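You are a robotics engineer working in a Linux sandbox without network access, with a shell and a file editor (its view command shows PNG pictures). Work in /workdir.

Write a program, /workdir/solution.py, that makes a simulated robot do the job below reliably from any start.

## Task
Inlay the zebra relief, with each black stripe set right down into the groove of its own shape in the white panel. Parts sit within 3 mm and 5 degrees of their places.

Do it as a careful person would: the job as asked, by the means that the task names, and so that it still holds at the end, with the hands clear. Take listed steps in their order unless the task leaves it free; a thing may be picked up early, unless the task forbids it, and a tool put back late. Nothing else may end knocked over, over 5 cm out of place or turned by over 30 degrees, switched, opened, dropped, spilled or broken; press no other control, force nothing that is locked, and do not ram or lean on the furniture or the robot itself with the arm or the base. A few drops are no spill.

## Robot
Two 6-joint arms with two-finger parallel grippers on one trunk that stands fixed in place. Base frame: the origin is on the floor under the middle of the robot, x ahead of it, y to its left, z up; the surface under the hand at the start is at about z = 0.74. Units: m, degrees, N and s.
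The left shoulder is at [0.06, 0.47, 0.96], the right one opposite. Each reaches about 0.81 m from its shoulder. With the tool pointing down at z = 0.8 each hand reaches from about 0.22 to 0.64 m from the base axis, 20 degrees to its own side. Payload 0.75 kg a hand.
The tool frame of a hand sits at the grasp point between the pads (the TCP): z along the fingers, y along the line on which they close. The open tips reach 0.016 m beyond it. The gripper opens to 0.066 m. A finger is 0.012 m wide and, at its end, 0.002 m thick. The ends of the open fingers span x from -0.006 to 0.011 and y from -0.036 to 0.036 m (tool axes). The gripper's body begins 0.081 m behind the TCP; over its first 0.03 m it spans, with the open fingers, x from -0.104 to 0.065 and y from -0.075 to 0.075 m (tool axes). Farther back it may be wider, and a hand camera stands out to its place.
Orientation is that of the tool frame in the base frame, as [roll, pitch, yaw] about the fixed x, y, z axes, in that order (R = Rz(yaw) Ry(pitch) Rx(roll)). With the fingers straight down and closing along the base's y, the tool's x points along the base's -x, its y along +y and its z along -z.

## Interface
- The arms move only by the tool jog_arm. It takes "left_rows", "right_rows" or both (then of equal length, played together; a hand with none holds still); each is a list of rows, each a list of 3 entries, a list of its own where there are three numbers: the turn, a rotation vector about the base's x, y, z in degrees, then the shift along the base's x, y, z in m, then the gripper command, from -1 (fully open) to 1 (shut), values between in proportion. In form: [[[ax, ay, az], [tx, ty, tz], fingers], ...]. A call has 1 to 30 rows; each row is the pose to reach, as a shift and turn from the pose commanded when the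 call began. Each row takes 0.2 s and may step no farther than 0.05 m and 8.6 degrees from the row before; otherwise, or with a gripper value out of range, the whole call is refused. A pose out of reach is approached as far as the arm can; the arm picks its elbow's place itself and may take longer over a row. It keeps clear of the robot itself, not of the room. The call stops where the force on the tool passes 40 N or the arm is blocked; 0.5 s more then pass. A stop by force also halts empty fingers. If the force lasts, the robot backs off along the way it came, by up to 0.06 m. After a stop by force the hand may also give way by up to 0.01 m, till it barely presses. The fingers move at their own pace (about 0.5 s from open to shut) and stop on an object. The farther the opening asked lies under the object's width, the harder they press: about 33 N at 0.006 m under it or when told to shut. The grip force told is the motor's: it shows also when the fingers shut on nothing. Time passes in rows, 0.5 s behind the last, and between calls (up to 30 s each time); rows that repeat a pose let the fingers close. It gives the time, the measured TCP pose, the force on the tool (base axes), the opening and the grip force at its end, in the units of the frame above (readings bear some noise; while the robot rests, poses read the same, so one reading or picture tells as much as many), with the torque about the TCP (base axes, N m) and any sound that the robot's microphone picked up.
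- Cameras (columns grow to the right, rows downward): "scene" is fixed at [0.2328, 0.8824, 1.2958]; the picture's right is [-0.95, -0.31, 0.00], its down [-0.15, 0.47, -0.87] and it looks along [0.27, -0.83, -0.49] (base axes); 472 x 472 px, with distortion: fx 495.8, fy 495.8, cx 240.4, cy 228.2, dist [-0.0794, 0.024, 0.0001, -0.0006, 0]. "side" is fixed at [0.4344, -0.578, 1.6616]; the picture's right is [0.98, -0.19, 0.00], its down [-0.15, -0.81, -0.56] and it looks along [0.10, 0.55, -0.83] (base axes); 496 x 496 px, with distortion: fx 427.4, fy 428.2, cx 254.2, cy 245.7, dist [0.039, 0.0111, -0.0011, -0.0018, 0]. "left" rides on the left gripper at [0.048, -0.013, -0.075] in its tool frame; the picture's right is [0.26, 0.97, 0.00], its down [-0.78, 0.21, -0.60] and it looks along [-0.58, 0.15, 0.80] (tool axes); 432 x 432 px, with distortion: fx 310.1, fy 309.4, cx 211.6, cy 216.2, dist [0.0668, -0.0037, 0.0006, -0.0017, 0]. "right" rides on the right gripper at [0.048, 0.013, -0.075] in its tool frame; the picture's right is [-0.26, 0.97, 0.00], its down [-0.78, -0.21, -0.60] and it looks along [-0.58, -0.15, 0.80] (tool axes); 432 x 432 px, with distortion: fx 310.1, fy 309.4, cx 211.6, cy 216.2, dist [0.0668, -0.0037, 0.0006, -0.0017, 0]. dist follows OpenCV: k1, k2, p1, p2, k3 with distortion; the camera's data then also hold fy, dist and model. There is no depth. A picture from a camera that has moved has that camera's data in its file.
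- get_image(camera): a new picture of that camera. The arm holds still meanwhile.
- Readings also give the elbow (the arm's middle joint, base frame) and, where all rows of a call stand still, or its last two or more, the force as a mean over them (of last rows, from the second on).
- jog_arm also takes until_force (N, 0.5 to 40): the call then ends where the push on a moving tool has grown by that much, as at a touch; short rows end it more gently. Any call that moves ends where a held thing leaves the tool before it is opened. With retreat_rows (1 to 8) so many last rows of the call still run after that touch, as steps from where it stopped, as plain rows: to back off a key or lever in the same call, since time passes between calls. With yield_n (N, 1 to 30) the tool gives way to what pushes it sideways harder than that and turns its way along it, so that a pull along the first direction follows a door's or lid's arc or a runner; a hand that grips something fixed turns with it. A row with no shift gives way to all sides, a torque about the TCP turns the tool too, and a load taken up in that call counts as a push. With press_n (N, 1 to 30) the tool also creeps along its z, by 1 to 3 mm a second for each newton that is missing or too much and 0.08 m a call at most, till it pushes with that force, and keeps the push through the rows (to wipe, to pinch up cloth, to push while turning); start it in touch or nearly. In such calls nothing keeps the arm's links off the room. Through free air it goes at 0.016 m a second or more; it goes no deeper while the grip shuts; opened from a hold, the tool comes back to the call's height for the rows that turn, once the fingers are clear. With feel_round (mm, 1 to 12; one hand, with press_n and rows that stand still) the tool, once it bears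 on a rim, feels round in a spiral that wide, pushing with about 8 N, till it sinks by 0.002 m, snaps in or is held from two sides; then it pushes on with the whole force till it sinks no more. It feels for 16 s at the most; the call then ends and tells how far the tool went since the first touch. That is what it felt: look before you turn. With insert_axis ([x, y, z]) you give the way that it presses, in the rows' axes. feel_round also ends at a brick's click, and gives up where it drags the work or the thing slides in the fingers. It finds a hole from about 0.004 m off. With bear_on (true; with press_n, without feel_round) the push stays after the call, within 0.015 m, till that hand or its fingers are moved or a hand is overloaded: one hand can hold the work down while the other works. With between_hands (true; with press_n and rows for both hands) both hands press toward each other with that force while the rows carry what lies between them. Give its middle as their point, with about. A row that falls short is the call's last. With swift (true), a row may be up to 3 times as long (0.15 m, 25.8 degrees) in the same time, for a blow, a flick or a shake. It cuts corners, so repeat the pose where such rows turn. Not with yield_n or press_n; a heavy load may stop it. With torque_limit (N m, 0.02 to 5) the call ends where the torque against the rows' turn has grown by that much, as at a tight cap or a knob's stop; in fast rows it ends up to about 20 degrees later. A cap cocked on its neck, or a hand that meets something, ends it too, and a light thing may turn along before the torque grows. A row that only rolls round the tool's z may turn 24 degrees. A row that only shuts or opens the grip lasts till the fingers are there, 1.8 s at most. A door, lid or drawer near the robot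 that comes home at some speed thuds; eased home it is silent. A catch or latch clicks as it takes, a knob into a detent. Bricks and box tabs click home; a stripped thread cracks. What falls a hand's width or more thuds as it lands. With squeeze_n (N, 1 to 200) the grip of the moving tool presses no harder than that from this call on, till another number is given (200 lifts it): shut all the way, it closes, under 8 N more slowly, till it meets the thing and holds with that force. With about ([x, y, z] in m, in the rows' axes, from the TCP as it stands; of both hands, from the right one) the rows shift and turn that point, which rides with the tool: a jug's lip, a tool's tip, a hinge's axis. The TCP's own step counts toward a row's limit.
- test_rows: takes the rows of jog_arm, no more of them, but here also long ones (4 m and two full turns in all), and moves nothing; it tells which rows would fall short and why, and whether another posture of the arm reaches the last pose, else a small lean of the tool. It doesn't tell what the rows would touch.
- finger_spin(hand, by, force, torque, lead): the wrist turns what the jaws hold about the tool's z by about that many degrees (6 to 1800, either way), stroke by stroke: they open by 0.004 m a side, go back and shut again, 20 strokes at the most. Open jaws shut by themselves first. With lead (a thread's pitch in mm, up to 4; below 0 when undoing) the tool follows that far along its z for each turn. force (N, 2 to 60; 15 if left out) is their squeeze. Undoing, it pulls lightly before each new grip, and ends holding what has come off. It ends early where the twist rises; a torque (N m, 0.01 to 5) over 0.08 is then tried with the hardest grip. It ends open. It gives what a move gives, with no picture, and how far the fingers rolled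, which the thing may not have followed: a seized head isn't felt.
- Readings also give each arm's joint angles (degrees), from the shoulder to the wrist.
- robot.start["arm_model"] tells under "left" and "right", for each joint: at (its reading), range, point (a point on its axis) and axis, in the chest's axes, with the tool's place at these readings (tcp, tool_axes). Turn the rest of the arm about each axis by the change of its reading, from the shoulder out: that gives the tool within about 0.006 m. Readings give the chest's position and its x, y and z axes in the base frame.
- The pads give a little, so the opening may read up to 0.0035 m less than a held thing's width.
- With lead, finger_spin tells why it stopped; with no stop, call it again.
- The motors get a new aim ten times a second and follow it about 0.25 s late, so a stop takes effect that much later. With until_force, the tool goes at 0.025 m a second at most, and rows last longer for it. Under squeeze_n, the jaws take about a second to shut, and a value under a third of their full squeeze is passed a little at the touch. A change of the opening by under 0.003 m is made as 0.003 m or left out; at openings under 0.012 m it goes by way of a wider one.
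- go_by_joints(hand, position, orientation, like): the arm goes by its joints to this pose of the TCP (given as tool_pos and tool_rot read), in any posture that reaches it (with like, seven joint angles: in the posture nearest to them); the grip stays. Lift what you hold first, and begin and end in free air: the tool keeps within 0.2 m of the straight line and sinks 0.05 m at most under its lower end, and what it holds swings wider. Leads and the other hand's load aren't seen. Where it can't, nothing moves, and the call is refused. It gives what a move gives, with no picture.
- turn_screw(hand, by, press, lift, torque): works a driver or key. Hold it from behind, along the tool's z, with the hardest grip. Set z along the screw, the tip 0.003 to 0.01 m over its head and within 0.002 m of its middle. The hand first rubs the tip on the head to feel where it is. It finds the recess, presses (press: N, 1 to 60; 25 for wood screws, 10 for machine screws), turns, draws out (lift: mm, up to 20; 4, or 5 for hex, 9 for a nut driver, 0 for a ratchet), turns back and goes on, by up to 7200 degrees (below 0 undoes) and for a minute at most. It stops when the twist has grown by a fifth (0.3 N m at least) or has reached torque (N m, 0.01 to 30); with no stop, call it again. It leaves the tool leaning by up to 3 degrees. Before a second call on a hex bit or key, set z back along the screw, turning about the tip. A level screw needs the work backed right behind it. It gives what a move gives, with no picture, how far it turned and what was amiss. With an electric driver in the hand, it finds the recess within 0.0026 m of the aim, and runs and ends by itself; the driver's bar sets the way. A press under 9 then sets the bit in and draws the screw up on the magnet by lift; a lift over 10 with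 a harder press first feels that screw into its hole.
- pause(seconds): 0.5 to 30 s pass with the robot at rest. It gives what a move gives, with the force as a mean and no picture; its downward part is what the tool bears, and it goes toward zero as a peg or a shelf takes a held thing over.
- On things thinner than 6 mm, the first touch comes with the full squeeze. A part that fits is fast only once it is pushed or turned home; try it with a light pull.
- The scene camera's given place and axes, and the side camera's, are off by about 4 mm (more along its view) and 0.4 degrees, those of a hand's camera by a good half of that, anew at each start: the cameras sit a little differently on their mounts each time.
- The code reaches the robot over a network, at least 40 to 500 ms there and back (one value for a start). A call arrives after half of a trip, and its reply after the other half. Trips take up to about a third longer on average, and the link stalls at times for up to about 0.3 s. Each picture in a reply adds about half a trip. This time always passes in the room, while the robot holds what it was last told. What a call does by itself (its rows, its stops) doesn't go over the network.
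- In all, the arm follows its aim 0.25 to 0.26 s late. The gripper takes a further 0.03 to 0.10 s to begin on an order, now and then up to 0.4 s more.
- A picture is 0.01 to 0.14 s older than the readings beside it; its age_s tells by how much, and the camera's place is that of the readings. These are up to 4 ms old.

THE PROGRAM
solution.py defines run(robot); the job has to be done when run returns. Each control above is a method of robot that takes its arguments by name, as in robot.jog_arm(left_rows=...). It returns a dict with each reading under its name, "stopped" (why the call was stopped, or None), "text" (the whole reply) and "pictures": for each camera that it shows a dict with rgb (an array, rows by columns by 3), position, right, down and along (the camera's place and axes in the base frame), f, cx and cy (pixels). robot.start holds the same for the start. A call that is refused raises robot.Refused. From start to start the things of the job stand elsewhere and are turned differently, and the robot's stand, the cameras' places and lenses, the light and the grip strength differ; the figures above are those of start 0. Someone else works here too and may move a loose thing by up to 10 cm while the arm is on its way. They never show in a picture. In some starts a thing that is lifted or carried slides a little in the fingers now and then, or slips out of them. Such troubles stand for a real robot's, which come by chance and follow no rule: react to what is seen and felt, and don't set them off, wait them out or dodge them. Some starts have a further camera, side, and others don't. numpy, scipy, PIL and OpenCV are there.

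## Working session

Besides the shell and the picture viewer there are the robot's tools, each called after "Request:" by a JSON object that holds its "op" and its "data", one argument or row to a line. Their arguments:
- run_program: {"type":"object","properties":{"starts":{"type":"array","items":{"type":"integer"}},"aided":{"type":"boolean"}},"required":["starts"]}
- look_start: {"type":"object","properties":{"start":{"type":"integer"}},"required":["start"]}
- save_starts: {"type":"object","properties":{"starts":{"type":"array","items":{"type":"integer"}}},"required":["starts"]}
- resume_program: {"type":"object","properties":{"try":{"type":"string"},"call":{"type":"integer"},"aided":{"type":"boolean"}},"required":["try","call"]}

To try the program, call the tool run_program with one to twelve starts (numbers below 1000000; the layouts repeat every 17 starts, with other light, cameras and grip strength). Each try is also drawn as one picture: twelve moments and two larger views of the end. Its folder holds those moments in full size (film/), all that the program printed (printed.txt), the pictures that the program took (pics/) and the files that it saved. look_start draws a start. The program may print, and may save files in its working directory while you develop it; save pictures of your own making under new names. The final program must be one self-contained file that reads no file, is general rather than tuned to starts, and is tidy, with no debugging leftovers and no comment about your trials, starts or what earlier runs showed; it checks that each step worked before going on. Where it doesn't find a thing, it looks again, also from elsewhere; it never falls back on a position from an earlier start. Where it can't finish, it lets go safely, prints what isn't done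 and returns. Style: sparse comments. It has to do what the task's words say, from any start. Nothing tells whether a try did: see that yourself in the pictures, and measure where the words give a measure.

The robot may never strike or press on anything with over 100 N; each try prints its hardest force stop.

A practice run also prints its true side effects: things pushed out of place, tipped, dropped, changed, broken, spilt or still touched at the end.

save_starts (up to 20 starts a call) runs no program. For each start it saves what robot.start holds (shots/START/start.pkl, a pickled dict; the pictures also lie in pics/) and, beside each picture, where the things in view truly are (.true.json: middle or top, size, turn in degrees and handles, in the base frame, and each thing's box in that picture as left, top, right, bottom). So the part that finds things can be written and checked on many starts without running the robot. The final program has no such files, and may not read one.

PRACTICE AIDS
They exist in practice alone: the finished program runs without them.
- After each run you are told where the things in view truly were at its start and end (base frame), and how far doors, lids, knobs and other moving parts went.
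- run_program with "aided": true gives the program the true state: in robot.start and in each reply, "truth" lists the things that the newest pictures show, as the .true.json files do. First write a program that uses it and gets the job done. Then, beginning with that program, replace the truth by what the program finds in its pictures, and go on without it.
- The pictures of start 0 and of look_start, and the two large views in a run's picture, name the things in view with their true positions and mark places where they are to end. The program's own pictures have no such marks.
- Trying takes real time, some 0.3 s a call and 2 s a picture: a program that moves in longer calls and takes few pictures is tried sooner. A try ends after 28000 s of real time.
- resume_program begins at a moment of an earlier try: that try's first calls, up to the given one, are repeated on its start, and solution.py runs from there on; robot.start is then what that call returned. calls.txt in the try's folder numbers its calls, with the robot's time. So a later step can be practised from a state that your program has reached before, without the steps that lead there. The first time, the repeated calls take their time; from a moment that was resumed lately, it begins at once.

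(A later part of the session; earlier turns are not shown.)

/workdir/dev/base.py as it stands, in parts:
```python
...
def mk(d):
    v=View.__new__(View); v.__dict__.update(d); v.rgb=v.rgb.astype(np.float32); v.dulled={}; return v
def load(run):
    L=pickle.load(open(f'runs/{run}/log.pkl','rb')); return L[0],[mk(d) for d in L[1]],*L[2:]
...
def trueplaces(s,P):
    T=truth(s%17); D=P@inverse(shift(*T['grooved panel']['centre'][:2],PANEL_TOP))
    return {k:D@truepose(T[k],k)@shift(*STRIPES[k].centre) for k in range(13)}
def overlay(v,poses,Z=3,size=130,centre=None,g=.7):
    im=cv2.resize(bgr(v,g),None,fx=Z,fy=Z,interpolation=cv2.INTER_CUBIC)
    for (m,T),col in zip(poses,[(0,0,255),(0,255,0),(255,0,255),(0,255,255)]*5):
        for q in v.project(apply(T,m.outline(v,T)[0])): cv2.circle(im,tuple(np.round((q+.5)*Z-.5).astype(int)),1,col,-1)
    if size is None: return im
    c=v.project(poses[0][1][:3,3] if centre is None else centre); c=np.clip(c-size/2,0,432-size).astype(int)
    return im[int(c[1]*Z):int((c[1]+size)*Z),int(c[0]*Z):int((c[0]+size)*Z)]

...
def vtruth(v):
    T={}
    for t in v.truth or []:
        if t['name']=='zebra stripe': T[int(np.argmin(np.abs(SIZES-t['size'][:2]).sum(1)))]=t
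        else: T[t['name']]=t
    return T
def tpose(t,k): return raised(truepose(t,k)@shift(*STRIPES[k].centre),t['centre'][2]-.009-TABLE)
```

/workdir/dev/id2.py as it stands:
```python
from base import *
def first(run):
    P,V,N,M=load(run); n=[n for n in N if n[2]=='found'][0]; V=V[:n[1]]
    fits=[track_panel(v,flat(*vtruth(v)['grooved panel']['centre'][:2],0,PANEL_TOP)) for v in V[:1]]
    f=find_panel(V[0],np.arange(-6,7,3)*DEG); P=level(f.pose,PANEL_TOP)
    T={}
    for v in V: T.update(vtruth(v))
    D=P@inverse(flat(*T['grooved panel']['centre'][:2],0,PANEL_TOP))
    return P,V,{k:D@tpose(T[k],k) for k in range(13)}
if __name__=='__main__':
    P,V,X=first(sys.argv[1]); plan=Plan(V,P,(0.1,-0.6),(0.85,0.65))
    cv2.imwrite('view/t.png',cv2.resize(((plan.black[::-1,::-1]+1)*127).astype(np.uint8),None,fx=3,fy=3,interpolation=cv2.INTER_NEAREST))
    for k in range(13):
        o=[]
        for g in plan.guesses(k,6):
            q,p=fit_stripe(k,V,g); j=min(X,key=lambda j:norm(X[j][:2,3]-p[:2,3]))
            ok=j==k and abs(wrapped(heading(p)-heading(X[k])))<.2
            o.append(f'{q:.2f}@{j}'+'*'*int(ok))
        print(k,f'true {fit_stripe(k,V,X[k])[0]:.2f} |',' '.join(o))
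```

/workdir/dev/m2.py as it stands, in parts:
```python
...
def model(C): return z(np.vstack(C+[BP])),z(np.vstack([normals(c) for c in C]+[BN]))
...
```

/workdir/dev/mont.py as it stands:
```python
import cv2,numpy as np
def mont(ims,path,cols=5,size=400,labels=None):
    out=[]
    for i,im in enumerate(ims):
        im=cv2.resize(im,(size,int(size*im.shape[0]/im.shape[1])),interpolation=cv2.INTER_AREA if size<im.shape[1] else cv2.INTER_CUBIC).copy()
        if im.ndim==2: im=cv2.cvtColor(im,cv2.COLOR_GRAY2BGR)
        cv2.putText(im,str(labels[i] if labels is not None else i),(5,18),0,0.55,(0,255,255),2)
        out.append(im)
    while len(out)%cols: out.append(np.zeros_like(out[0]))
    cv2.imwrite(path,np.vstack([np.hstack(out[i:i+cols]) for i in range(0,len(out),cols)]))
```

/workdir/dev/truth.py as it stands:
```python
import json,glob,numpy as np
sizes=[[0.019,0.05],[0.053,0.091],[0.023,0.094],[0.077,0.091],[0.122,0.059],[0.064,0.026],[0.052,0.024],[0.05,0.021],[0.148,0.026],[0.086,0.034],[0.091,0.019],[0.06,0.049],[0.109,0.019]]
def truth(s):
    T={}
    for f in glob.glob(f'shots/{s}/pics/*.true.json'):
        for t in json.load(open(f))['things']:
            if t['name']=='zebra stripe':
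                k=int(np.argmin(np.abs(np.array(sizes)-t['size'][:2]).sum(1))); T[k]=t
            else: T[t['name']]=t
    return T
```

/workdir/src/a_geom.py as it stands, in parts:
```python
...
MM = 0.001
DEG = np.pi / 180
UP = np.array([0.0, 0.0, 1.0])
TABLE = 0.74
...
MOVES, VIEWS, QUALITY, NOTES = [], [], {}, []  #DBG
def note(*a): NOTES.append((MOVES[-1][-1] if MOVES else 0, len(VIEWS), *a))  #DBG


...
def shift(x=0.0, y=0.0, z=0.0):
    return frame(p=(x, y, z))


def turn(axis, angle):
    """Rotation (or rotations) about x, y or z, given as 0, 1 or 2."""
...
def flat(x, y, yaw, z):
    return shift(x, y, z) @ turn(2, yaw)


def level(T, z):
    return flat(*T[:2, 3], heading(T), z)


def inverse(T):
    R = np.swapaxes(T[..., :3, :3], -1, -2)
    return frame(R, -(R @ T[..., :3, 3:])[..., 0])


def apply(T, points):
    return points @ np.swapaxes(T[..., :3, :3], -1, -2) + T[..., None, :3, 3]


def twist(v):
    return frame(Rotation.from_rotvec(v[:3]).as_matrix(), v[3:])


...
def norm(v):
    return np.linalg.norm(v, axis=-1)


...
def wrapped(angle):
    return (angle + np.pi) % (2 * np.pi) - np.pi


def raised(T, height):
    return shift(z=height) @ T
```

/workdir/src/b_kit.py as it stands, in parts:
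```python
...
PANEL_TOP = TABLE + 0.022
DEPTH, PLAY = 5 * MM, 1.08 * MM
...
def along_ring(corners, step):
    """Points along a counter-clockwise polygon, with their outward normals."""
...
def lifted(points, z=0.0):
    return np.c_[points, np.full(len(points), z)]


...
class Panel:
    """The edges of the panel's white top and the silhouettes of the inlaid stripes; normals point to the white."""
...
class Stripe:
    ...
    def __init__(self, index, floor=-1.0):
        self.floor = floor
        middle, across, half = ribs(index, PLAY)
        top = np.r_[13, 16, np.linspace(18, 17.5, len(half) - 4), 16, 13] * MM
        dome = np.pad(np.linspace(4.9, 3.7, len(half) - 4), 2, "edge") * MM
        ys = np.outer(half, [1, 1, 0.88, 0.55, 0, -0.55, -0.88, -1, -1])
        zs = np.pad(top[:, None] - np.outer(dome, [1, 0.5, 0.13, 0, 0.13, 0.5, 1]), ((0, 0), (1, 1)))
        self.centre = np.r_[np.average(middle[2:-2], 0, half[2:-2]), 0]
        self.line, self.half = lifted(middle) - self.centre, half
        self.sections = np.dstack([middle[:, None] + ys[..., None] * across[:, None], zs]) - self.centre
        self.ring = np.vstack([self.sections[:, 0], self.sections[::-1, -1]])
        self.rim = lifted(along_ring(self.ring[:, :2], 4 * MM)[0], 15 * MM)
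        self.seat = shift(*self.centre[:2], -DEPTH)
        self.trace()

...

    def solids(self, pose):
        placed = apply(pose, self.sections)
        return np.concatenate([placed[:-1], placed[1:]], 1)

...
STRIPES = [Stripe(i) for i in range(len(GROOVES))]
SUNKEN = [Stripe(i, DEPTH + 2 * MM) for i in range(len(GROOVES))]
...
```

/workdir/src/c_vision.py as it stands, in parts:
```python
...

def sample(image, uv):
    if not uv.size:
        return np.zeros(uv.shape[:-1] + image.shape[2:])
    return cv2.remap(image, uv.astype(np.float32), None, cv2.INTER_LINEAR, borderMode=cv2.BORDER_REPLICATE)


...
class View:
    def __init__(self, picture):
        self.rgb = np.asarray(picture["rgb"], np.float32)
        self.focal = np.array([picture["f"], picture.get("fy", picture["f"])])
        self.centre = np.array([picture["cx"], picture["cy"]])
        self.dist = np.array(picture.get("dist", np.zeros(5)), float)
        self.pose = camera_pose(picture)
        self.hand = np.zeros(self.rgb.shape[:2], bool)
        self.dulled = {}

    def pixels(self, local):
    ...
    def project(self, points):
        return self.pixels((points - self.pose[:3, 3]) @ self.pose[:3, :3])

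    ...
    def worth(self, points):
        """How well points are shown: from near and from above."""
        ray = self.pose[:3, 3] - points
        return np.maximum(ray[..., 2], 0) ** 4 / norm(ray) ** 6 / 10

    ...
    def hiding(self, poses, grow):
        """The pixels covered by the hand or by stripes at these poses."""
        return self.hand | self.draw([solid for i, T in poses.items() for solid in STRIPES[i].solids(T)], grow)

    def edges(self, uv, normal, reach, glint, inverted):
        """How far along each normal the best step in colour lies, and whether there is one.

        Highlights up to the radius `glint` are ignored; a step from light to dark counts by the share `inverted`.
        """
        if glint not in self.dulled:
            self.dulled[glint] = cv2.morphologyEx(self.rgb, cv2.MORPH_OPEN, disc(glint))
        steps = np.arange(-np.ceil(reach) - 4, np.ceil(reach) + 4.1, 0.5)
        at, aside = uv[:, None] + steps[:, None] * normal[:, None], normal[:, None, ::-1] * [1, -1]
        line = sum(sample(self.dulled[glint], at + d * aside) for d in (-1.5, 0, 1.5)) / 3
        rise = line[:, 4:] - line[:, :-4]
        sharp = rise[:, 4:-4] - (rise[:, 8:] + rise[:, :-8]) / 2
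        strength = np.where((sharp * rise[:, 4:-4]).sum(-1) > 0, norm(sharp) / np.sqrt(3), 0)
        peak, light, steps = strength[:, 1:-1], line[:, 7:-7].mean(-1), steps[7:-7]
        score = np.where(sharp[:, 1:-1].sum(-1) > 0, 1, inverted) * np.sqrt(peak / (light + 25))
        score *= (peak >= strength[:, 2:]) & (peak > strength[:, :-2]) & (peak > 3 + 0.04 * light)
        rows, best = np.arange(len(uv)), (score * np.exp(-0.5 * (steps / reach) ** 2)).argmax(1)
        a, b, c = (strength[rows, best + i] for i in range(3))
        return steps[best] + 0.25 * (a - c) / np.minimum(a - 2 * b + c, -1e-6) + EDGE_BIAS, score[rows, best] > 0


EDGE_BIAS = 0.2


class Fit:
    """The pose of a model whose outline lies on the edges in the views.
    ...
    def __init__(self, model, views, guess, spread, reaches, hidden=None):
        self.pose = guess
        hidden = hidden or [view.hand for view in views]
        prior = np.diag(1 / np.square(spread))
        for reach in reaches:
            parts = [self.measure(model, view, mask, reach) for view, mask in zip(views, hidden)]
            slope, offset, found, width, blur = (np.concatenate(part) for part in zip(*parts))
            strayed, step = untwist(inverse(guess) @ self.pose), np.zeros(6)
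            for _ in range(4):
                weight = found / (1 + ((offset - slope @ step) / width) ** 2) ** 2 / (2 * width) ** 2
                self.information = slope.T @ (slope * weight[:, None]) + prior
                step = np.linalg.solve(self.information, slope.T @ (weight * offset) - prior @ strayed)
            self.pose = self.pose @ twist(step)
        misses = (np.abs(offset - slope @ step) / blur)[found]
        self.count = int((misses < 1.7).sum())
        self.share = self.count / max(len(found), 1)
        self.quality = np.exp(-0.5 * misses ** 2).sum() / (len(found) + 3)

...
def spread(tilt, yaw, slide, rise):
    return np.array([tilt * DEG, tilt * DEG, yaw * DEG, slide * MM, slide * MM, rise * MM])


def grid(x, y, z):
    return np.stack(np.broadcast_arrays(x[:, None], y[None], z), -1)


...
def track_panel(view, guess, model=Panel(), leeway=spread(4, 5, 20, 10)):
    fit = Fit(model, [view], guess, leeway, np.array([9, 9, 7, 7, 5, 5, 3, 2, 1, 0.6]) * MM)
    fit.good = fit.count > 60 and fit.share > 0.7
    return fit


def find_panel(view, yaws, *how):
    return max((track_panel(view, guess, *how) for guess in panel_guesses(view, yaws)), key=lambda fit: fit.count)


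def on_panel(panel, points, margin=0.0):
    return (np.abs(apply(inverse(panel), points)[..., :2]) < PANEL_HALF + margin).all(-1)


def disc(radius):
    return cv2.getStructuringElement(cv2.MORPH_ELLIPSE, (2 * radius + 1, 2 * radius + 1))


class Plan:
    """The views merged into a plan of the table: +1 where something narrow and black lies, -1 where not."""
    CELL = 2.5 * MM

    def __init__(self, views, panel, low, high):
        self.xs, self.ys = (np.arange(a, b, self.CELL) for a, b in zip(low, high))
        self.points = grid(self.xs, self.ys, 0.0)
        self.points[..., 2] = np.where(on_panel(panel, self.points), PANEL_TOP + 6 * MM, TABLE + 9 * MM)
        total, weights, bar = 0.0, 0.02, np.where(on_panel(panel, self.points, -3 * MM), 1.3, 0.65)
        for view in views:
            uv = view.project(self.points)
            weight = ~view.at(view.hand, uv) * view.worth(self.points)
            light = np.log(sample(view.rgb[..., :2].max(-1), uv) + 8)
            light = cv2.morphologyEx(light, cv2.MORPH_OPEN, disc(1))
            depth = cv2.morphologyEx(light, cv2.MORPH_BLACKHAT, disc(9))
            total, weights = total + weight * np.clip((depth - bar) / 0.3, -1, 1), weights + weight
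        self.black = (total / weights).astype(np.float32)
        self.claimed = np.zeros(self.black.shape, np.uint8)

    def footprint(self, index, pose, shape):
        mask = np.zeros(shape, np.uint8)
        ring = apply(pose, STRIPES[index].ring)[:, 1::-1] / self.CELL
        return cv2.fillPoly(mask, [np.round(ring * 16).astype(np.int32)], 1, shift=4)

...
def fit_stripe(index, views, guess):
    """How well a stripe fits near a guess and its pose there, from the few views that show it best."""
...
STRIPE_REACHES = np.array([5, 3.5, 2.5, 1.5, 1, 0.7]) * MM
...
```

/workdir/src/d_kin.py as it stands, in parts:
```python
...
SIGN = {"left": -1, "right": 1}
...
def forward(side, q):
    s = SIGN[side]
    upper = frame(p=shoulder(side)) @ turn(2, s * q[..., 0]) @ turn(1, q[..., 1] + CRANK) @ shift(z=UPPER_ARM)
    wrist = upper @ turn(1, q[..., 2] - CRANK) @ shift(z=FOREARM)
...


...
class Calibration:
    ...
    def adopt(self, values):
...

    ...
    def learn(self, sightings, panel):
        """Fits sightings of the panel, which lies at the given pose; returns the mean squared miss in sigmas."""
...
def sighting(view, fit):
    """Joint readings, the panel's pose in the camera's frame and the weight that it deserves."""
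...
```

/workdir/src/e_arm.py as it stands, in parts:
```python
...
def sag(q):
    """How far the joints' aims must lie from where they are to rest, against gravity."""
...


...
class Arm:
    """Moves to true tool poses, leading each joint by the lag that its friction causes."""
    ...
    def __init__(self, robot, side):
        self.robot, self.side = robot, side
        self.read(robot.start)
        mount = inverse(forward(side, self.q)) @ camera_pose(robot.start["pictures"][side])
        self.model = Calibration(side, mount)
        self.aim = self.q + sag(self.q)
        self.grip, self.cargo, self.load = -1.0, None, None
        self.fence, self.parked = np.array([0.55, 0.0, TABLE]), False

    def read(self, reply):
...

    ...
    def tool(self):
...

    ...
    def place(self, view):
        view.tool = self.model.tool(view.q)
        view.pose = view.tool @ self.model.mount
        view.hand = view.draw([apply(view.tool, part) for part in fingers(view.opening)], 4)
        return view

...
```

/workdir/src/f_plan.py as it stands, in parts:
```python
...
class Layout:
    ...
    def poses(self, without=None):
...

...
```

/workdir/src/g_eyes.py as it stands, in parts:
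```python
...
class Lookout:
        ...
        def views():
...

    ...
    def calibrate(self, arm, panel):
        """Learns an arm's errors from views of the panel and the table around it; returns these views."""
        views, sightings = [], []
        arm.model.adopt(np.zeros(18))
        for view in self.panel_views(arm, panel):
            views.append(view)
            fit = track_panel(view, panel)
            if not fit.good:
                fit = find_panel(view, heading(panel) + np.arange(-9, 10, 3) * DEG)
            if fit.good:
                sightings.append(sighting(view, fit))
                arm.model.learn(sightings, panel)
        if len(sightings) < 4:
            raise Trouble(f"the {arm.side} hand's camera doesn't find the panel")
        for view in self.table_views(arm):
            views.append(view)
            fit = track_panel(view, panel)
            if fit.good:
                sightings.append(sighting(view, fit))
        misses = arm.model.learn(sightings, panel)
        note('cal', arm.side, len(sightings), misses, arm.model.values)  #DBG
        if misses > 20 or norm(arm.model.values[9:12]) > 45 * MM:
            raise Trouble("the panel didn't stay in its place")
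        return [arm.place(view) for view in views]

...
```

View /workdir/view/t.png

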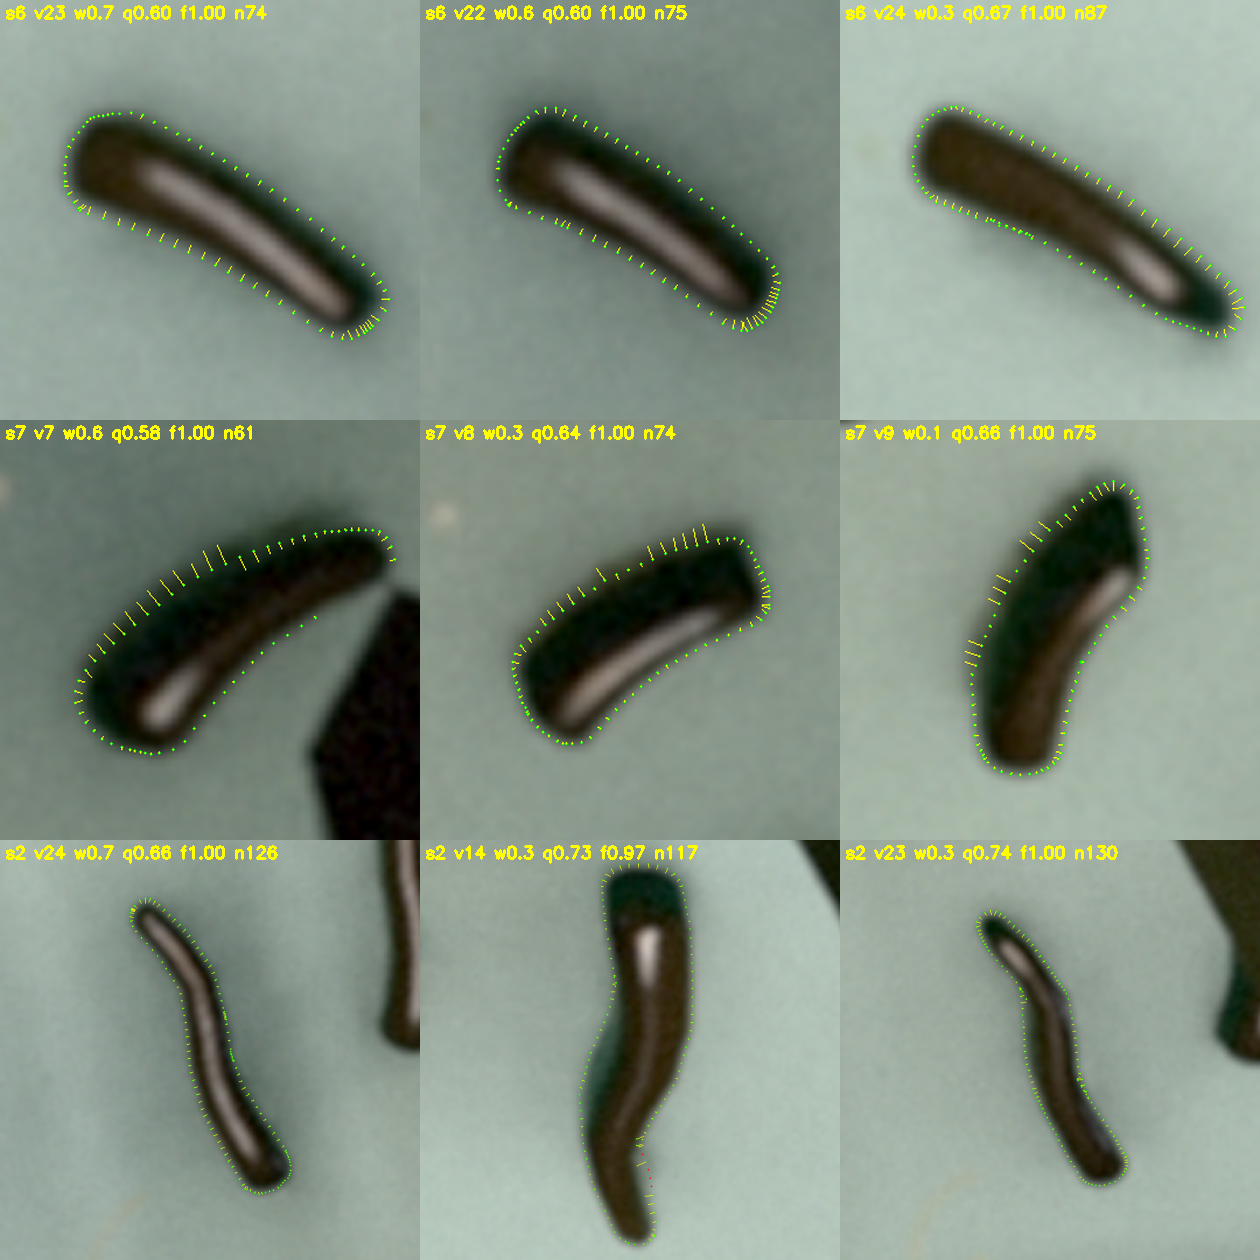

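```bash
cd /workdir; cat > dev/eb3.py <<'E'
import base
from base import *
from id2 import first
def mkedges(g,bias):
  def edges(self, uv, normal, reach, glint, inverted):
        if (glint,g) not in self.dulled:
            self.dulled[glint,g] = cv2.morphologyEx((self.rgb/255)**g, cv2.MORPH_OPEN, disc(glint))
        steps = np.arange(-np.ceil(reach) - 4, np.ceil(reach) + 4.1, 0.5)
        at, aside = uv[:, None] + steps[:, None] * normal[:, None], normal[:, None, ::-1] * [1, -1]
        line = sum(sample(self.dulled[glint,g], at + d * aside) for d in (-1.5, 0, 1.5)) / 3
        rise = line[:, 4:] - line[:, :-4]
        sharp = rise[:, 4:-4] - (rise[:, 8:] + rise[:, :-8]) / 2
        strength = np.where((sharp * rise[:, 4:-4]).sum(-1) > 0, norm(sharp) / np.sqrt(3), 0)
        peak, light, steps = strength[:, 1:-1], line[:, 7:-7].mean(-1)+1e-4, steps[7:-7]
        light=255*light**(1/g); contrast=peak*255/g/((light+5)/255)**(g-1)
        score = np.where(sharp[:, 1:-1].sum(-1) > 0, 1, inverted) * np.sqrt(contrast / (light + 25))
        score *= (peak >= strength[:, 2:]) & (peak > strength[:, :-2]) & (contrast > 3 + 0.04 * light)
        rows, best = np.arange(len(uv)), (score * np.exp(-0.5 * (steps / reach) ** 2)).argmax(1)
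        a, b, c = (strength[rows, best + i] for i in range(3))
        o,f=steps[best] + 0.25 * (a - c) / np.minimum(a - 2 * b + c, -1e-9) + bias, score[rows, best] > 0
        REC[:]=o,f
        return o,f
  return edges
REC=[0,0]
def res(model,v,T):
    fit=Fit(model,[v],T,spread(.3,8,6,.5),STRIPE_REACHES); o=REC[0][REC[1]]; o=o[np.abs(o)<1.5]
    return o.mean(),fit.quality
if __name__=='__main__':
  for run in sys.argv[1:]:
    P,V,X=first(run); _,VV,N,M=load(run)
    for side in SIGN:
        out=''
        for g,bias in ((1,.2),(1.6,0),(2.2,0)):
            View.edges=mkedges(g,bias)
            far=[res(STRIPES[k],v,T) for v in V if v.side==side for k,T in X.items() if v.worth(T[:3,3])>.4 and not v.at(v.hand,v.project(T[None,:3,3])).any()]
            near=[res(STRIPES[a[0]],VV[v-1],a[-1]) for t,v,k,*a in N if k=='sight' and VV[v-1].side==side and a[-1][2,3]<.745]
            pan=[res(Panel(),v,P) for v in V if v.side==side][:4]
            out+=f' | g{g} '+' '.join('%+.2f %.2f;'%tuple(np.median(x,0)) for x in (far,near,pan))
        print(run[-3:],side[0],out,flush=True)
E
(python dev/eb3.py 015_start101 015_start103 015_start104 015_start106 > /tmp/a.txt 2>&1 & python dev/eb3.py 015_start107 015_start108 016_start110 016_start112 >/tmp/b.txt 2>&1; wait); cat /tmp/a.txt /tmp/b.txt | grep -v -i warn
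```

```text
101 l  | g1 -0.13 0.84; -0.07 0.76; -0.14 0.95; | g1.6 -0.07 0.84; -0.01 0.69; -0.17 0.94; | g2.2 +0.05 0.70; +0.10 0.58; -0.05 0.98;
  return o.mean(),fit.quality
  ret = ret.dtype.type(ret / rcount)
101 r  | g1 -0.15 0.90; -0.06 0.80; -0.09 0.97; | g1.6 -0.06 0.92; -0.01 0.79; -0.15 0.95; | g2.2 +0.09 0.88; +0.14 0.78; -0.04 0.98;
103 l  | g1 -0.03 0.90; +nan 0.78; -0.07 0.97; | g1.6 -0.02 0.85; +nan 0.77; -0.16 0.95; | g2.2 +0.12 0.68; +nan 0.73; -0.08 0.97;
103 r  | g1 -0.05 0.92; -0.06 0.83; +0.00 0.98; | g1.6 -0.05 0.89; -0.11 0.81; -0.12 0.97; | g2.2 +0.04 0.78; -0.09 0.80; -0.06 0.98;
104 l  | g1 -0.22 0.75; -0.15 0.80; -0.17 0.93; | g1.6 -0.06 0.77; -0.08 0.79; -0.20 0.92; | g2.2 +0.08 0.70; +0.08 0.73; -0.08 0.97;
104 r  | g1 -0.17 0.91; -0.16 0.80; -0.10 0.96; | g1.6 -0.10 0.90; -0.13 0.81; -0.18 0.94; | g2.2 +0.06 0.86; -0.02 0.82; -0.09 0.97;
Traceback (most recent call last):
  File "/workdir/dev/eb3.py", line 30, in <module>
    P,V,X=first(run); _,VV,N,M=load(run)
          ~~~~~^^^^^
  File "/workdir/dev/id2.py", line 4, in first
    fits=[track_panel(v,flat(*vtruth(v)['grooved panel']['centre'][:2],0,PANEL_TOP)) for v in V[:1]]
                              ~~~~~~~~~^^^^^^^^^^^^^^^^^
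KeyError: 'grooved panel'
107 l  | g1 -0.10 0.82; -0.04 0.79; -0.12 0.96; | g1.6 -0.02 0.77; -0.03 0.78; -0.17 0.94; | g2.2 +0.09 0.71; +0.10 0.72; -0.05 0.98;
  return o.mean(),fit.quality
  ret = ret.dtype.type(ret / rcount)
107 r  | g1 -0.30 0.74; -0.19 0.79; -0.20 0.91; | g1.6 -0.12 0.87; -0.11 0.84; -0.20 0.92; | g2.2 +0.08 0.89; +0.08 0.83; -0.05 0.97;
108 l  | g1 -0.03 0.88; +0.00 0.83; -0.03 0.97; | g1.6 -0.08 0.78; -0.00 0.80; -0.14 0.95; | g2.2 +0.04 0.72; +0.08 0.73; -0.07 0.97;
108 r  | g1 +0.03 0.93; -0.02 0.83; +0.03 0.97; | g1.6 -0.04 0.93; -0.07 0.83; -0.12 0.96; | g2.2 +0.02 0.82; -0.02 0.82; -0.08 0.97;
110 l  | g1 -0.22 0.71; -0.07 0.74; -0.21 0.92; | g1.6 -0.03 0.66; +0.06 0.66; -0.21 0.92; | g2.2 +0.07 0.61; +0.09 0.53; -0.06 0.98;
110 r  | g1 -0.45 0.66; -0.21 0.74; -0.25 0.88; | g1.6 -0.23 0.84; -0.07 0.79; -0.25 0.89; | g2.2 +0.06 0.92; +0.14 0.76; -0.09 0.97;
112 l  | g1 +0.09 0.86; +0.02 0.74; +0.04 0.97; | g1.6 -0.01 0.83; -0.05 0.65; -0.09 0.97; | g2.2 +0.09 0.76; -0.00 0.57; -0.05 0.98;
112 r  | g1 -0.22 0.85; -0.14 0.77; -0.15 0.94; | g1.6 -0.08 0.89; -0.09 0.78; -0.18 0.94; | g2.2 +0.14 0.86; +0.00 0.77; -0.04 0.98;
```

```bash
cd /workdir; python -c "import scipy; print(scipy.__version__); from scipy.optimize import milp"; python - <<'E'
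def sub(f,a,b):
    s=open(f).read(); assert s.count(a)==1,(f,a,s.count(a)); open(f,'w').write(s.replace(a,b))
f='src/c_vision.py'
sub(f,"        self.dulled = {}\n","        self.dulled, self.bleed = {}, 0.2\n")
sub(f," + EDGE_BIAS, score"," + self.bleed, score")
sub(f,"EDGE_BIAS = 0.2\n\n\n","")
sub(f,"""        misses = (np.abs(offset - slope @ step) / blur)[found]
""","""        left = (offset - slope @ step)[found]
        misses, self.swell = np.abs(left) / blur[found], left[np.abs(left) < 1.5].sum() / (len(left) + 1)
""")
s=open('dev/base.py').read().replace("v.dulled={}; return v","v.dulled={}; v.bleed=d.get('bleed',.2); return v"); open('dev/base.py','w').write(s)
E
cat > dev/id2.py <<'E'
from base import *
def first(run):
    f=f'/tmp/first_{run}.pkl'
    if not os.path.exists(f):
        s=int(run.split('start')[1])
        if run[:3]=='012':
            P,V,vals=load(run); st=pickle.load(open(f'shots/{s}/start.pkl','rb'))
            class R: start=st
            for side in SIGN:
                a=Arm(R,side); a.model.adopt(np.zeros(18)); S=[]
                for v in V:
                    if v.side==side:
                        v.pose=forward(side,v.q)@a.model.drawn_mount if False else v.pose
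                        g=track_panel(v,P)
                        if g.good: S.append(sighting(v,g))
                a.model.learn(S,P); [a.place(v) for v in V if v.side==side]
        else:
            _,V,N,M=load(run); n=[n for n in N if n[2]=='found'][0]; V=V[:n[1]]
            P=level(max((find_panel(v,np.arange(-6,7,3)*DEG) for v in V[:2]),key=lambda f:f.count).pose,PANEL_TOP)
        for v in V: v.dulled={}; v.rgb=v.rgb.astype(np.uint8)
        pickle.dump((P,[v.__dict__ for v in V],trueplaces(s,P)),open(f,'wb'))
    P,V,X=pickle.load(open(f,'rb')); return P,[mk(d) for d in V],X
def bleed(P,V,gain):
    for side in SIGN:
        W=[v for v in V if v.side==side]
        for v in W: v.bleed=.2
        sw=np.median([f.swell for f in (track_panel(v,P) for v in W[:6]) if f.good])
        for v in W: v.bleed=.2-gain*sw
RUNS=[r[5:] for r in sorted(glob.glob('runs/012_*'))]+['013_start0','014_start4']+[f'015_start{s}' for s in (101,103,104,106,107,108)]+['016_start110','016_start112']
def flipped(k,T):
    c=STRIPES[k].line[-1]-STRIPES[k].line[0]; return T@turn(2,np.arctan2(c[1],c[0]))
if __name__=='__main__':
  for run in RUNS[int(sys.argv[1])::2]:
    P,V,X=first(run); out=run[4:]
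    for gain in (0,1.4):
        bleed(P,V,gain); T=(0,6,7); Q=np.zeros((3,3))
        for i,k in enumerate(T):
            for j,l in enumerate(T):
                Q[i,j]=max(fit_stripe(k,V,flipped(l,X[l])@turn(2,a)@inverse(flipped(k,np.eye(4))))[0] for a in (0,np.pi))
        sw=lambda i,j:Q[i,i]+Q[j,j]-Q[i,j]-Q[j,i]
        allq=[fit_stripe(k,V,X[k])[0] for k in range(13)]
        out+=f' | q min {min(allq):.2f} mean {np.mean(allq):.2f} swap06 {sw(0,1):.2f} 07 {sw(0,2):.2f} 67 {sw(1,2):.2f}'
    print(out,flush=True)
E
(python dev/id2.py 0 > /tmp/a.txt 2>&1 & python dev/id2.py 1 >/tmp/b.txt 2>&1; wait); cat /tmp/a.txt /tmp/b.txt
```

```text
1.16.1
start0 | q min 0.66 mean 0.82 swap06 0.57 07 0.28 67 0.22 | q min 0.75 mean 0.85 swap06 0.71 07 0.46 67 0.32
start11 | q min 0.74 mean 0.80 swap06 0.74 07 0.41 67 0.30 | q min 0.74 mean 0.85 swap06 0.96 07 0.44 67 0.46
start15 | q min 0.81 mean 0.89 swap06 0.80 07 0.62 67 0.39 | q min 0.82 mean 0.90 swap06 0.84 07 0.63 67 0.43
start2 | q min 0.75 mean 0.81 swap06 0.69 07 0.57 67 0.31 | q min 0.79 mean 0.87 swap06 0.81 07 0.56 67 0.42
start3 | q min 0.79 mean 0.86 swap06 0.78 07 0.46 67 0.33 | q min 0.86 mean 0.89 swap06 0.89 07 0.52 67 0.43
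start5 | q min 0.73 mean 0.87 swap06 0.78 07 0.50 67 0.37 | q min 0.74 mean 0.88 swap06 0.81 07 0.59 67 0.38
start0 | q min 0.73 mean 0.84 swap06 0.66 07 0.31 67 0.32 | q min 0.81 mean 0.87 swap06 0.70 07 0.50 67 0.42
start101 | q min 0.74 mean 0.86 swap06 0.83 07 0.47 67 0.49 | q min 0.76 mean 0.88 swap06 0.92 07 0.53 67 0.53
start104 | q min 0.73 mean 0.82 swap06 0.74 07 0.31 67 0.34 | q min 0.77 mean 0.87 swap06 0.81 07 0.46 67 0.47
start107 | q min 0.67 mean 0.78 swap06 0.56 07 0.42 67 0.20 | q min 0.74 mean 0.86 swap06 0.79 07 0.46 67 0.41
start110 | q min 0.60 mean 0.70 swap06 0.42 07 0.12 67 0.07 | q min 0.67 mean 0.82 swap06 0.82 07 0.34 67 0.35
start1 | q min 0.70 mean 0.85 swap06 0.74 07 0.39 67 0.45 | q min 0.74 mean 0.86 swap06 0.80 07 0.50 67 0.46
start12 | q min 0.83 mean 0.88 swap06 0.90 07 0.55 67 0.49 | q min 0.83 mean 0.88 swap06 0.89 07 0.54 67 0.49
start16 | q min 0.70 mean 0.88 swap06 0.86 07 0.45 67 0.45 | q min 0.72 mean 0.89 swap06 0.91 07 0.50 67 0.46
start26 | q min 0.84 mean 0.89 swap06 0.90 07 0.62 67 0.48 | q min 0.85 mean 0.90 swap06 0.88 07 0.64 67 0.48
start4 | q min 0.77 mean 0.84 swap06 0.70 07 0.52 67 0.38 | q min 0.77 mean 0.86 swap06 0.73 07 0.53 67 0.41
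start8 | q min 0.68 mean 0.85 swap06 0.84 07 0.34 67 0.39 | q min 0.71 mean 0.86 swap06 0.89 07 0.43 67 0.43
Traceback (most recent call last):
  File "/workdir/dev/id2.py", line 34, in <module>
    P,V,X=first(run); out=run[4:]
          ~~~~~^^^^^
  File "/workdir/dev/id2.py", line 18, in first
    _,V,N,M=load(run); n=[n for n in N if n[2]=='found'][0]; V=V[:n[1]]
            ~~~~^^^^^
  File "/workdir/dev/base.py", line 25, in load
    L=pickle.load(open(f'runs/{run}/log.pkl','rb')); return L[0],[mk(d) for d in L[1]],*L[2:]
                                                                  ~~^^^
  File "/workdir/dev/base.py", line 23, in mk
    v=View.__new__(View); v.__dict__.update(d); v.rgb=v.rgb.astype(np.float32); v.dulled={}; v.bleed=d.get('bleed',.2); return v
                          ~~~~~~~~~~~~~~~~~^^^
TypeError: 'float' object is not iterable
```

```bash
cd /workdir; python - <<'E'
def sub(f,a,b):
    s=open(f).read(); assert s.count(a)==1,(f,a,s.count(a)); open(f,'w').write(s.replace(a,b))
sub('src/c_vision.py',"        self.dulled, self.bleed = {}, 0.2\n","        self.dulled, self.bleed = {}, BLEED\n")
sub('src/c_vision.py',"def sample(image","BLEED = 0.2  # pixels by which blur lets the light eat into black edges, until it is measured\n\n\ndef sample(image")
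sub('src/e_arm.py',"        self.aim = self.q + sag(self.q)\n        self.grip","        self.aim, self.bleed = self.q + sag(self.q), BLEED\n        self.grip")
sub('src/e_arm.py',"        view.tool = self.model.tool(view.q)\n","        view.tool, view.bleed = self.model.tool(view.q), self.bleed\n")
f='src/g_eyes.py'
sub(f,"""        views, sightings = [], []
        arm.model.adopt(np.zeros(18))
""","""        views, sightings, swells = [], [], []
        arm.model.adopt(np.zeros(18))
""")
sub(f,"""                sightings.append(sighting(view, fit))
                arm.model.learn(sightings, panel)
""","""                sightings.append(sighting(view, fit))
                swells.append(fit.swell + BLEED - view.bleed)
                arm.model.learn(sightings, panel)
""")
sub(f,"""doesn't find the panel")
""","""doesn't find the panel")
        arm.bleed = BLEED - 1.4 * np.median(swells)
""")
sub(f,"note('cal', arm.side, len(sightings), misses, arm.model.values)","note('cal', arm.side, len(sightings), misses, arm.model.values, arm.bleed)")
E
cat > dev/dr2.py <<'E'
from base import *
from id2 import first,bleed
CASES=[(110,59,9),(110,71,11),(110,99,0),(110,103,5),(110,107,10),(112,67,10),(112,91,5),(112,107,12),(112,131,9)]
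def case(s,v0,k,cache={}):
    if s not in cache:
        _,V,N,M=load(f'016_start{s}'); P,W,X=first(f'016_start{s}'); bleed(P,W,1.4)
        for v in V: v.bleed=[w.bleed for w in W if w.side==v.side][0]
        cache[s]=V,N
    V,N=cache[s]; P=level([n for n in N if n[2]=='find_panel'][-1][5],PANEL_TOP); W=V[v0:v0+3]; T={}
    for w in V[:v0+3]: T.update(vtruth(w))
    D=P@inverse(flat(*T['grooved panel']['centre'][:2],(T['grooved panel']['yaw']+90)*DEG,PANEL_TOP))
    return P,W,T,D
if __name__=='__main__':
    ims=[];L=[]
    for s,v0,k in CASES:
        P,W,T,D=case(s,v0,k); c=apply(D,np.array([T[k]['centre']]))[0]
        for w in W[::2]:
            ims.append(overlay(w,[],2,170,c)); L.append(f"{s} s{k} tilt{T[k]['tilt']}")
    mont(ims,'view/t.png',6,280,L)
E
python dev/dr2.py
```

```text
(no output)
```

View /workdir/view/t.png

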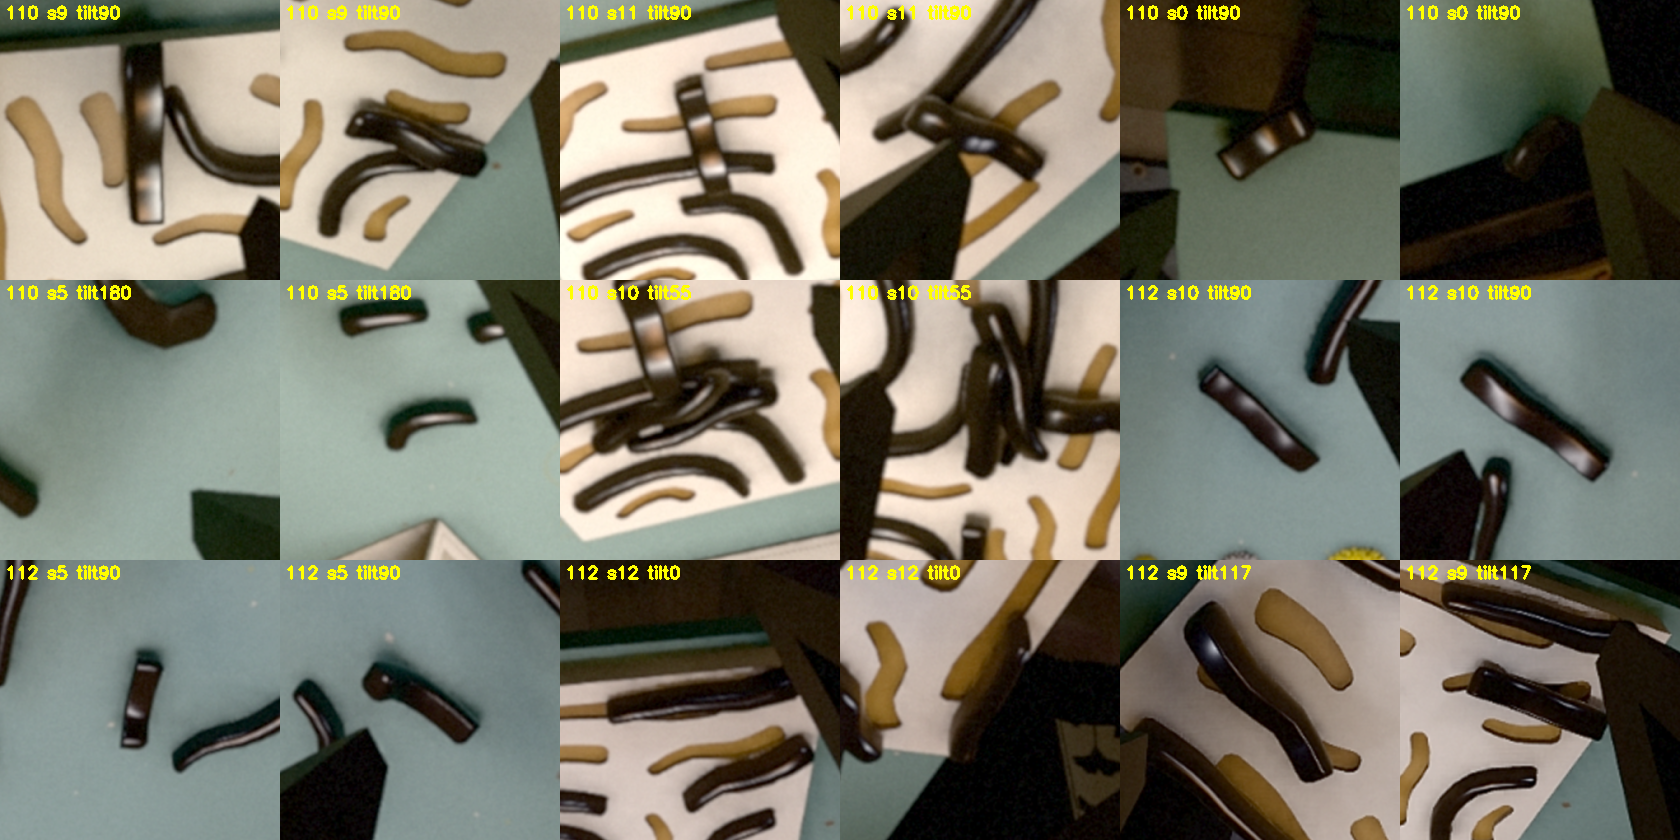

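```bash
cd /workdir; python - <<'E'
def sub(f,a,b):
    s=open(f).read(); assert s.count(a)==1,(f,a,s.count(a)); open(f,'w').write(s.replace(a,b))
sub('src/b_kit.py','''        self.ring = np.vstack([self.sections[:, 0], self.sections[::-1, -1]])
        self.rim = lifted(along_ring(self.ring[:, :2], 4 * MM)[0], 15 * MM)
''','''        self.corners, self.chord = self.sections.reshape(-1, 3), self.line[-1] - self.line[0]
        ring = np.vstack([self.sections[:, 0, :2], self.sections[::-1, -1, :2]])
        self.rim = lifted(along_ring(ring, 4 * MM)[0], 15 * MM)
''')
sub('src/b_kit.py','''    def solids(self, pose):
''','''    def postures(self):
        """The stripe upright and rolled about its chord, each time resting on the origin."""
        for roll in np.arange(0, 360, 45) * DEG:
            pose = turn(0, roll) @ turn(2, -np.arctan2(self.chord[1], self.chord[0]))
            corners = apply(pose, self.corners)
            yield shift(*-corners[:, :2].mean(0), -corners[:, 2].min()) @ pose

    def solids(self, pose):
''')
s=open('src/c_vision.py').read()
a=s.index('    def footprint(self')
s=s[:a]+'''    def footprint(self, index, pose, shape=None):
        """The cells under a stripe, on the plan or else on a patch of this shape around the origin."""
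        mask = np.zeros(shape or self.black.shape, np.uint8)
        corner = -np.array(shape) // 2 * self.CELL + self.CELL if shape else self.points[0, 0, :2]
        for solid in STRIPES[index].solids(pose):
            cells = np.round((solid[:, :2] - corner)[:, ::-1] / self.CELL * 16).astype(np.int32)
            cv2.fillConvexPoly(mask, cv2.convexHull(cells), 1, shift=4)
        return mask

    def claim(self, poses):
        """Takes the black of known stripes off the plan."""
        for index, pose in poses.items():
            self.black[cv2.dilate(self.footprint(index, pose), disc(1)) > 0] = -0.3

    def guesses(self, index, count, posture=np.eye(4)):
        """The poses at which a stripe's footprint covers the most black, with their scores."""
        size, found, kept = 2 * int(norm(STRIPES[index].corners).max() / self.CELL) + 11, [], []
        for yaw in np.arange(0, 360, 6) * DEG:
            inner = self.footprint(index, turn(2, yaw) @ posture, (size, size))
            outer = cv2.dilate(inner, disc(3)) - cv2.dilate(inner, disc(1))
            match = cv2.filter2D(self.black, -1, inner / inner.sum() - outer / outer.sum()) / 2
            for i, j in np.argwhere((match > 0.3) & (match == cv2.dilate(match, disc(4)))):
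                found.append((match[i, j], self.points[i, j], yaw))
        for score, point, yaw in sorted(found, key=lambda f: -f[0]):
            if len(kept) < count and all(norm(point - p) > 20 * MM or abs(wrapped(yaw - y)) > 1 for s, p, y in kept):
                kept.append((score, point, yaw))
        return [(score, flat(*point[:2], yaw, point[2] - self.LIFT) @ posture) for score, point, yaw in kept]


STRIPE_REACHES = np.array([5, 3.5, 2.5, 1.5, 1, 0.7]) * MM


def fit_stripe(index, views, guess):
    """How well a stripe fits upright near a guess and its pose there, from the few views that show it best."""
    points = apply(guess, STRIPES[index].line + 9 * MM * UP)
    shown = np.array([(~view.at(view.hand, view.project(points))).mean() for view in views])
    worth = shown ** 4 * [view.worth(guess[:3, 3]) for view in views] + 1e-9
    best = [i for i in np.argsort(worth)[::-1][:3] if worth[i] >= 0.25 * worth.max()]
    fits = [Fit(STRIPES[index], [views[i]], guess, spread(0.3, 8, 6, 0.5), STRIPE_REACHES) for i in best]
    quality = np.array([fit.quality for fit in fits])
    return np.average(quality, weights=worth[best] ** 0.5), fits[np.argmax(quality ** 4 * worth[best])].pose


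def fit_seated(index, views, seat, hidden):
    """A stripe's pose about its groove, be it right down, on the rim or up at one end."""
    stripe = SUNKEN[index]
    pitch = np.r_[np.cross(UP, stripe.chord) * DEPTH / norm(stripe.chord) ** 2, 0, 0, 0]
    starts = [seat, raised(seat, DEPTH), *(raised(seat, DEPTH / 2) @ twist(way * pitch) for way in (1, -1))]
    fits = []
    for start in starts:
        fits.append(Fit(stripe, views, start, spread(3, 3, 2, 2), STRIPE_REACHES[1:], hidden))
        if fits[0].quality > 0.8:
            break
    fit = max(fits, key=lambda fit: fit.quality)
    fit.off = off = apply(inverse(seat) @ fit.pose, stripe.line) - stripe.line
    fit.good = fit.share > 0.72 and np.abs(off[:, 2]).max() < 1.8 * MM and norm(off[:, :2]).max() < 2.2 * MM
    return fit


def identify(views, plan, wanted):
    """Poses of the wanted stripes that stand upright on the table: the set of fits that explains the most."""
    fits = [(index, *fit_stripe(index, views, guess)) for index in sorted(wanted)
            for _, guess in plan.guesses(index, 8) if guess[2, 3] < TABLE + DEPTH]
    fits = [(index, quality, pose) for index, quality, pose in fits if quality > 0.58]
    if not fits:
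        return {}
    gains = [(quality - 0.45) * norm(STRIPES[index].chord) for index, quality, _ in fits]
    cores = [cv2.erode(plan.footprint(index, pose), disc(1)).ravel() for index, _, pose in fits]
    shared = np.r_[np.unique(cores, axis=1).T, [[fit[0] == index for fit in fits] for index in wanted]]
    taken = optimize.milp(-np.array(gains), constraints=(shared, 0, 1), integrality=1, bounds=(0, 1)).x > 0.5
    QUALITY.update({f[0]: (f[1], fits) for f, take in zip(fits, taken) if take})  #DBG
    return {index: pose for (index, _, pose), take in zip(fits, taken) if take}


def any_guesses(plan, index):
    """Likely poses of a stripe that may have fallen, the likeliest first."""
    guesses = [guess for posture in STRIPES[index].postures() for guess in plan.guesses(index, 3, posture)]
    return [pose for _, pose in sorted(guesses, key=lambda guess: -guess[0])]


def fit_fallen(index, views, plan, hidden):
    """The best fit to all the views of a stripe in any attitude, perhaps on top of others; None without a good one."""
    reaches = np.array([8, 6, 5, 4, 3, 2, 1.5, 1, 0.7]) * MM
    fits = [Fit(STRIPES[index], views, raised(guess, lift), spread(20, 20, 8, 8), reaches, hidden)
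            for guess in any_guesses(plan, index) for lift in ([0, 10 * MM] if guess[2, 3] > PANEL_TOP - MM else [0])]
    QUALITY['fallen'] = fits  #DBG
    fit = max(fits, key=lambda fit: (fit.quality - 0.4) * fit.count, default=None)
    return fit if fit and fit.quality > 0.5 else None
'''
s=s.replace('''    CELL = 2.5 * MM

    def __init__(self, views, panel, low, high):
        self.xs, self.ys = (np.arange(a, b, self.CELL) for a, b in zip(low, high))
        self.points = grid(self.xs, self.ys, 0.0)
        self.points[..., 2] = np.where(on_panel(panel, self.points), PANEL_TOP + 6 * MM, TABLE + 9 * MM)
''','''    CELL, LIFT = 2.5 * MM, 9 * MM

    def __init__(self, views, panel, low=(0.1, -0.6), high=(0.85, 0.65)):
        self.points = grid(*(np.arange(a, b, self.CELL) for a, b in zip(low, high)), 0.0)
        self.points[..., 2] = np.where(on_panel(panel, self.points), PANEL_TOP, TABLE) + self.LIFT
''').replace("        self.claimed = np.zeros(self.black.shape, np.uint8)\n","")
s=s.replace("corner = -np.array(shape) // 2 * self.CELL + self.CELL if shape","corner = -(np.array(shape) // 2) * self.CELL if shape")
open('src/c_vision.py','w').write(s)
E
cat > dev/dr3.py <<'E'
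from dr2 import *
ims=[];L=[]
def known(T,D,k):
    return {j:D@tpose(T[j],j) for j in range(13) if j in T and j!=k and T[j]['tilt']<3 and T[j]['centre'][2]>.7}
for s,v0,k in CASES:
    P,W,T,D=case(s,v0,k); c=apply(D,np.array([T[k]['centre']]))[0]; K=known(T,D,k); t=time.time()
    plan=Plan(W,P,c[:2]-.2,c[:2]+.2); plan.claim(K); f=fit_fallen(k,W,plan,[w.hiding(K,1) for w in W])
    F=sorted(QUALITY['fallen'],key=lambda f:-(f.quality-.4)*f.count); tilt=lambda f:np.arccos(f.pose[2,2])/DEG
    print(s,k,'tilt',T[k]['tilt'],f'{time.time()-t:.1f}s',len(F),' | '.join(f'q{f.quality:.2f} n{f.count} t{tilt(f):.0f} d{norm(apply(f.pose,STRIPES[k].corners).mean(0)-c)/MM:.0f}' for f in F[:7]))
    for w in W[::2]:
        ims.append(overlay(w,[(STRIPES[k],F[0].pose)] if F else [],2,170,c)); L.append(f"{s} s{k} tilt{T[k]['tilt']}")
mont(ims,'view/t.png',6,280,L)
E
python dev/dr3.py
```

```text
110 9 tilt 90 3.7s 44 q0.69 n227 t87 d2 | q0.65 n224 t82 d4 | q0.64 n221 t106 d2 | q0.64 n218 t105 d2 | q0.64 n211 t91 d3 | q0.62 n209 t94 d2 | q0.62 n208 t95 d2
110 11 tilt 90 3.2s 42 q0.66 n156 t79 d2 | q0.66 n155 t77 d2 | q0.52 n127 t109 d4 | q0.52 n121 t114 d3 | q0.51 n124 t94 d5 | q0.51 n117 t105 d3 | q0.51 n111 t106 d3
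110 0 tilt 90 1.9s 24 q0.52 n43 t45 d190 | q0.42 n32 t90 d219 | q0.42 n35 t51 d196 | q0.37 n27 t93 d218 | q0.35 n26 t91 d225 | q0.34 n27 t92 d223 | q0.10 n7 t133 d224
110 5 tilt 180 2.2s 24 q0.75 n114 t178 d5 | q0.48 n81 t145 d4 | q0.46 n80 t93 d8 | q0.43 n70 t112 d4 | q0.42 n74 t76 d7 | q0.40 n69 t124 d7 | q0.39 n71 t3 d7
110 10 tilt 55 3.2s 42 q0.75 n145 t89 d130 | q0.73 n146 t96 d130 | q0.73 n142 t86 d128 | q0.70 n140 t81 d129 | q0.69 n141 t90 d130 | q0.68 n127 t90 d139 | q0.65 n122 t90 d131
112 10 tilt 90 2.3s 24 q0.68 n282 t79 d4 | q0.68 n280 t77 d4 | q0.64 n260 t81 d4 | q0.64 n250 t85 d5 | q0.56 n224 t56 d5 | q0.53 n220 t119 d3 | q0.53 n209 t120 d3
112 5 tilt 90 2.1s 24 q0.70 n208 t89 d4 | q0.70 n206 t89 d4 | q0.69 n203 t89 d4 | q0.59 n192 t95 d3 | q0.53 n172 t101 d3 | q0.49 n160 t86 d5 | q0.45 n149 t173 d8
112 12 tilt 0 1.2s 2 q0.32 n141 t177 d80 | q0.29 n141 t8 d79
112 9 tilt 117 3.6s 48 q0.71 n251 t118 d3 | q0.71 n248 t116 d3 | q0.70 n250 t117 d3 | q0.71 n249 t117 d3 | q0.63 n237 t116 d2 | q0.62 n234 t119 d2 | q0.49 n190 t156 d4
```

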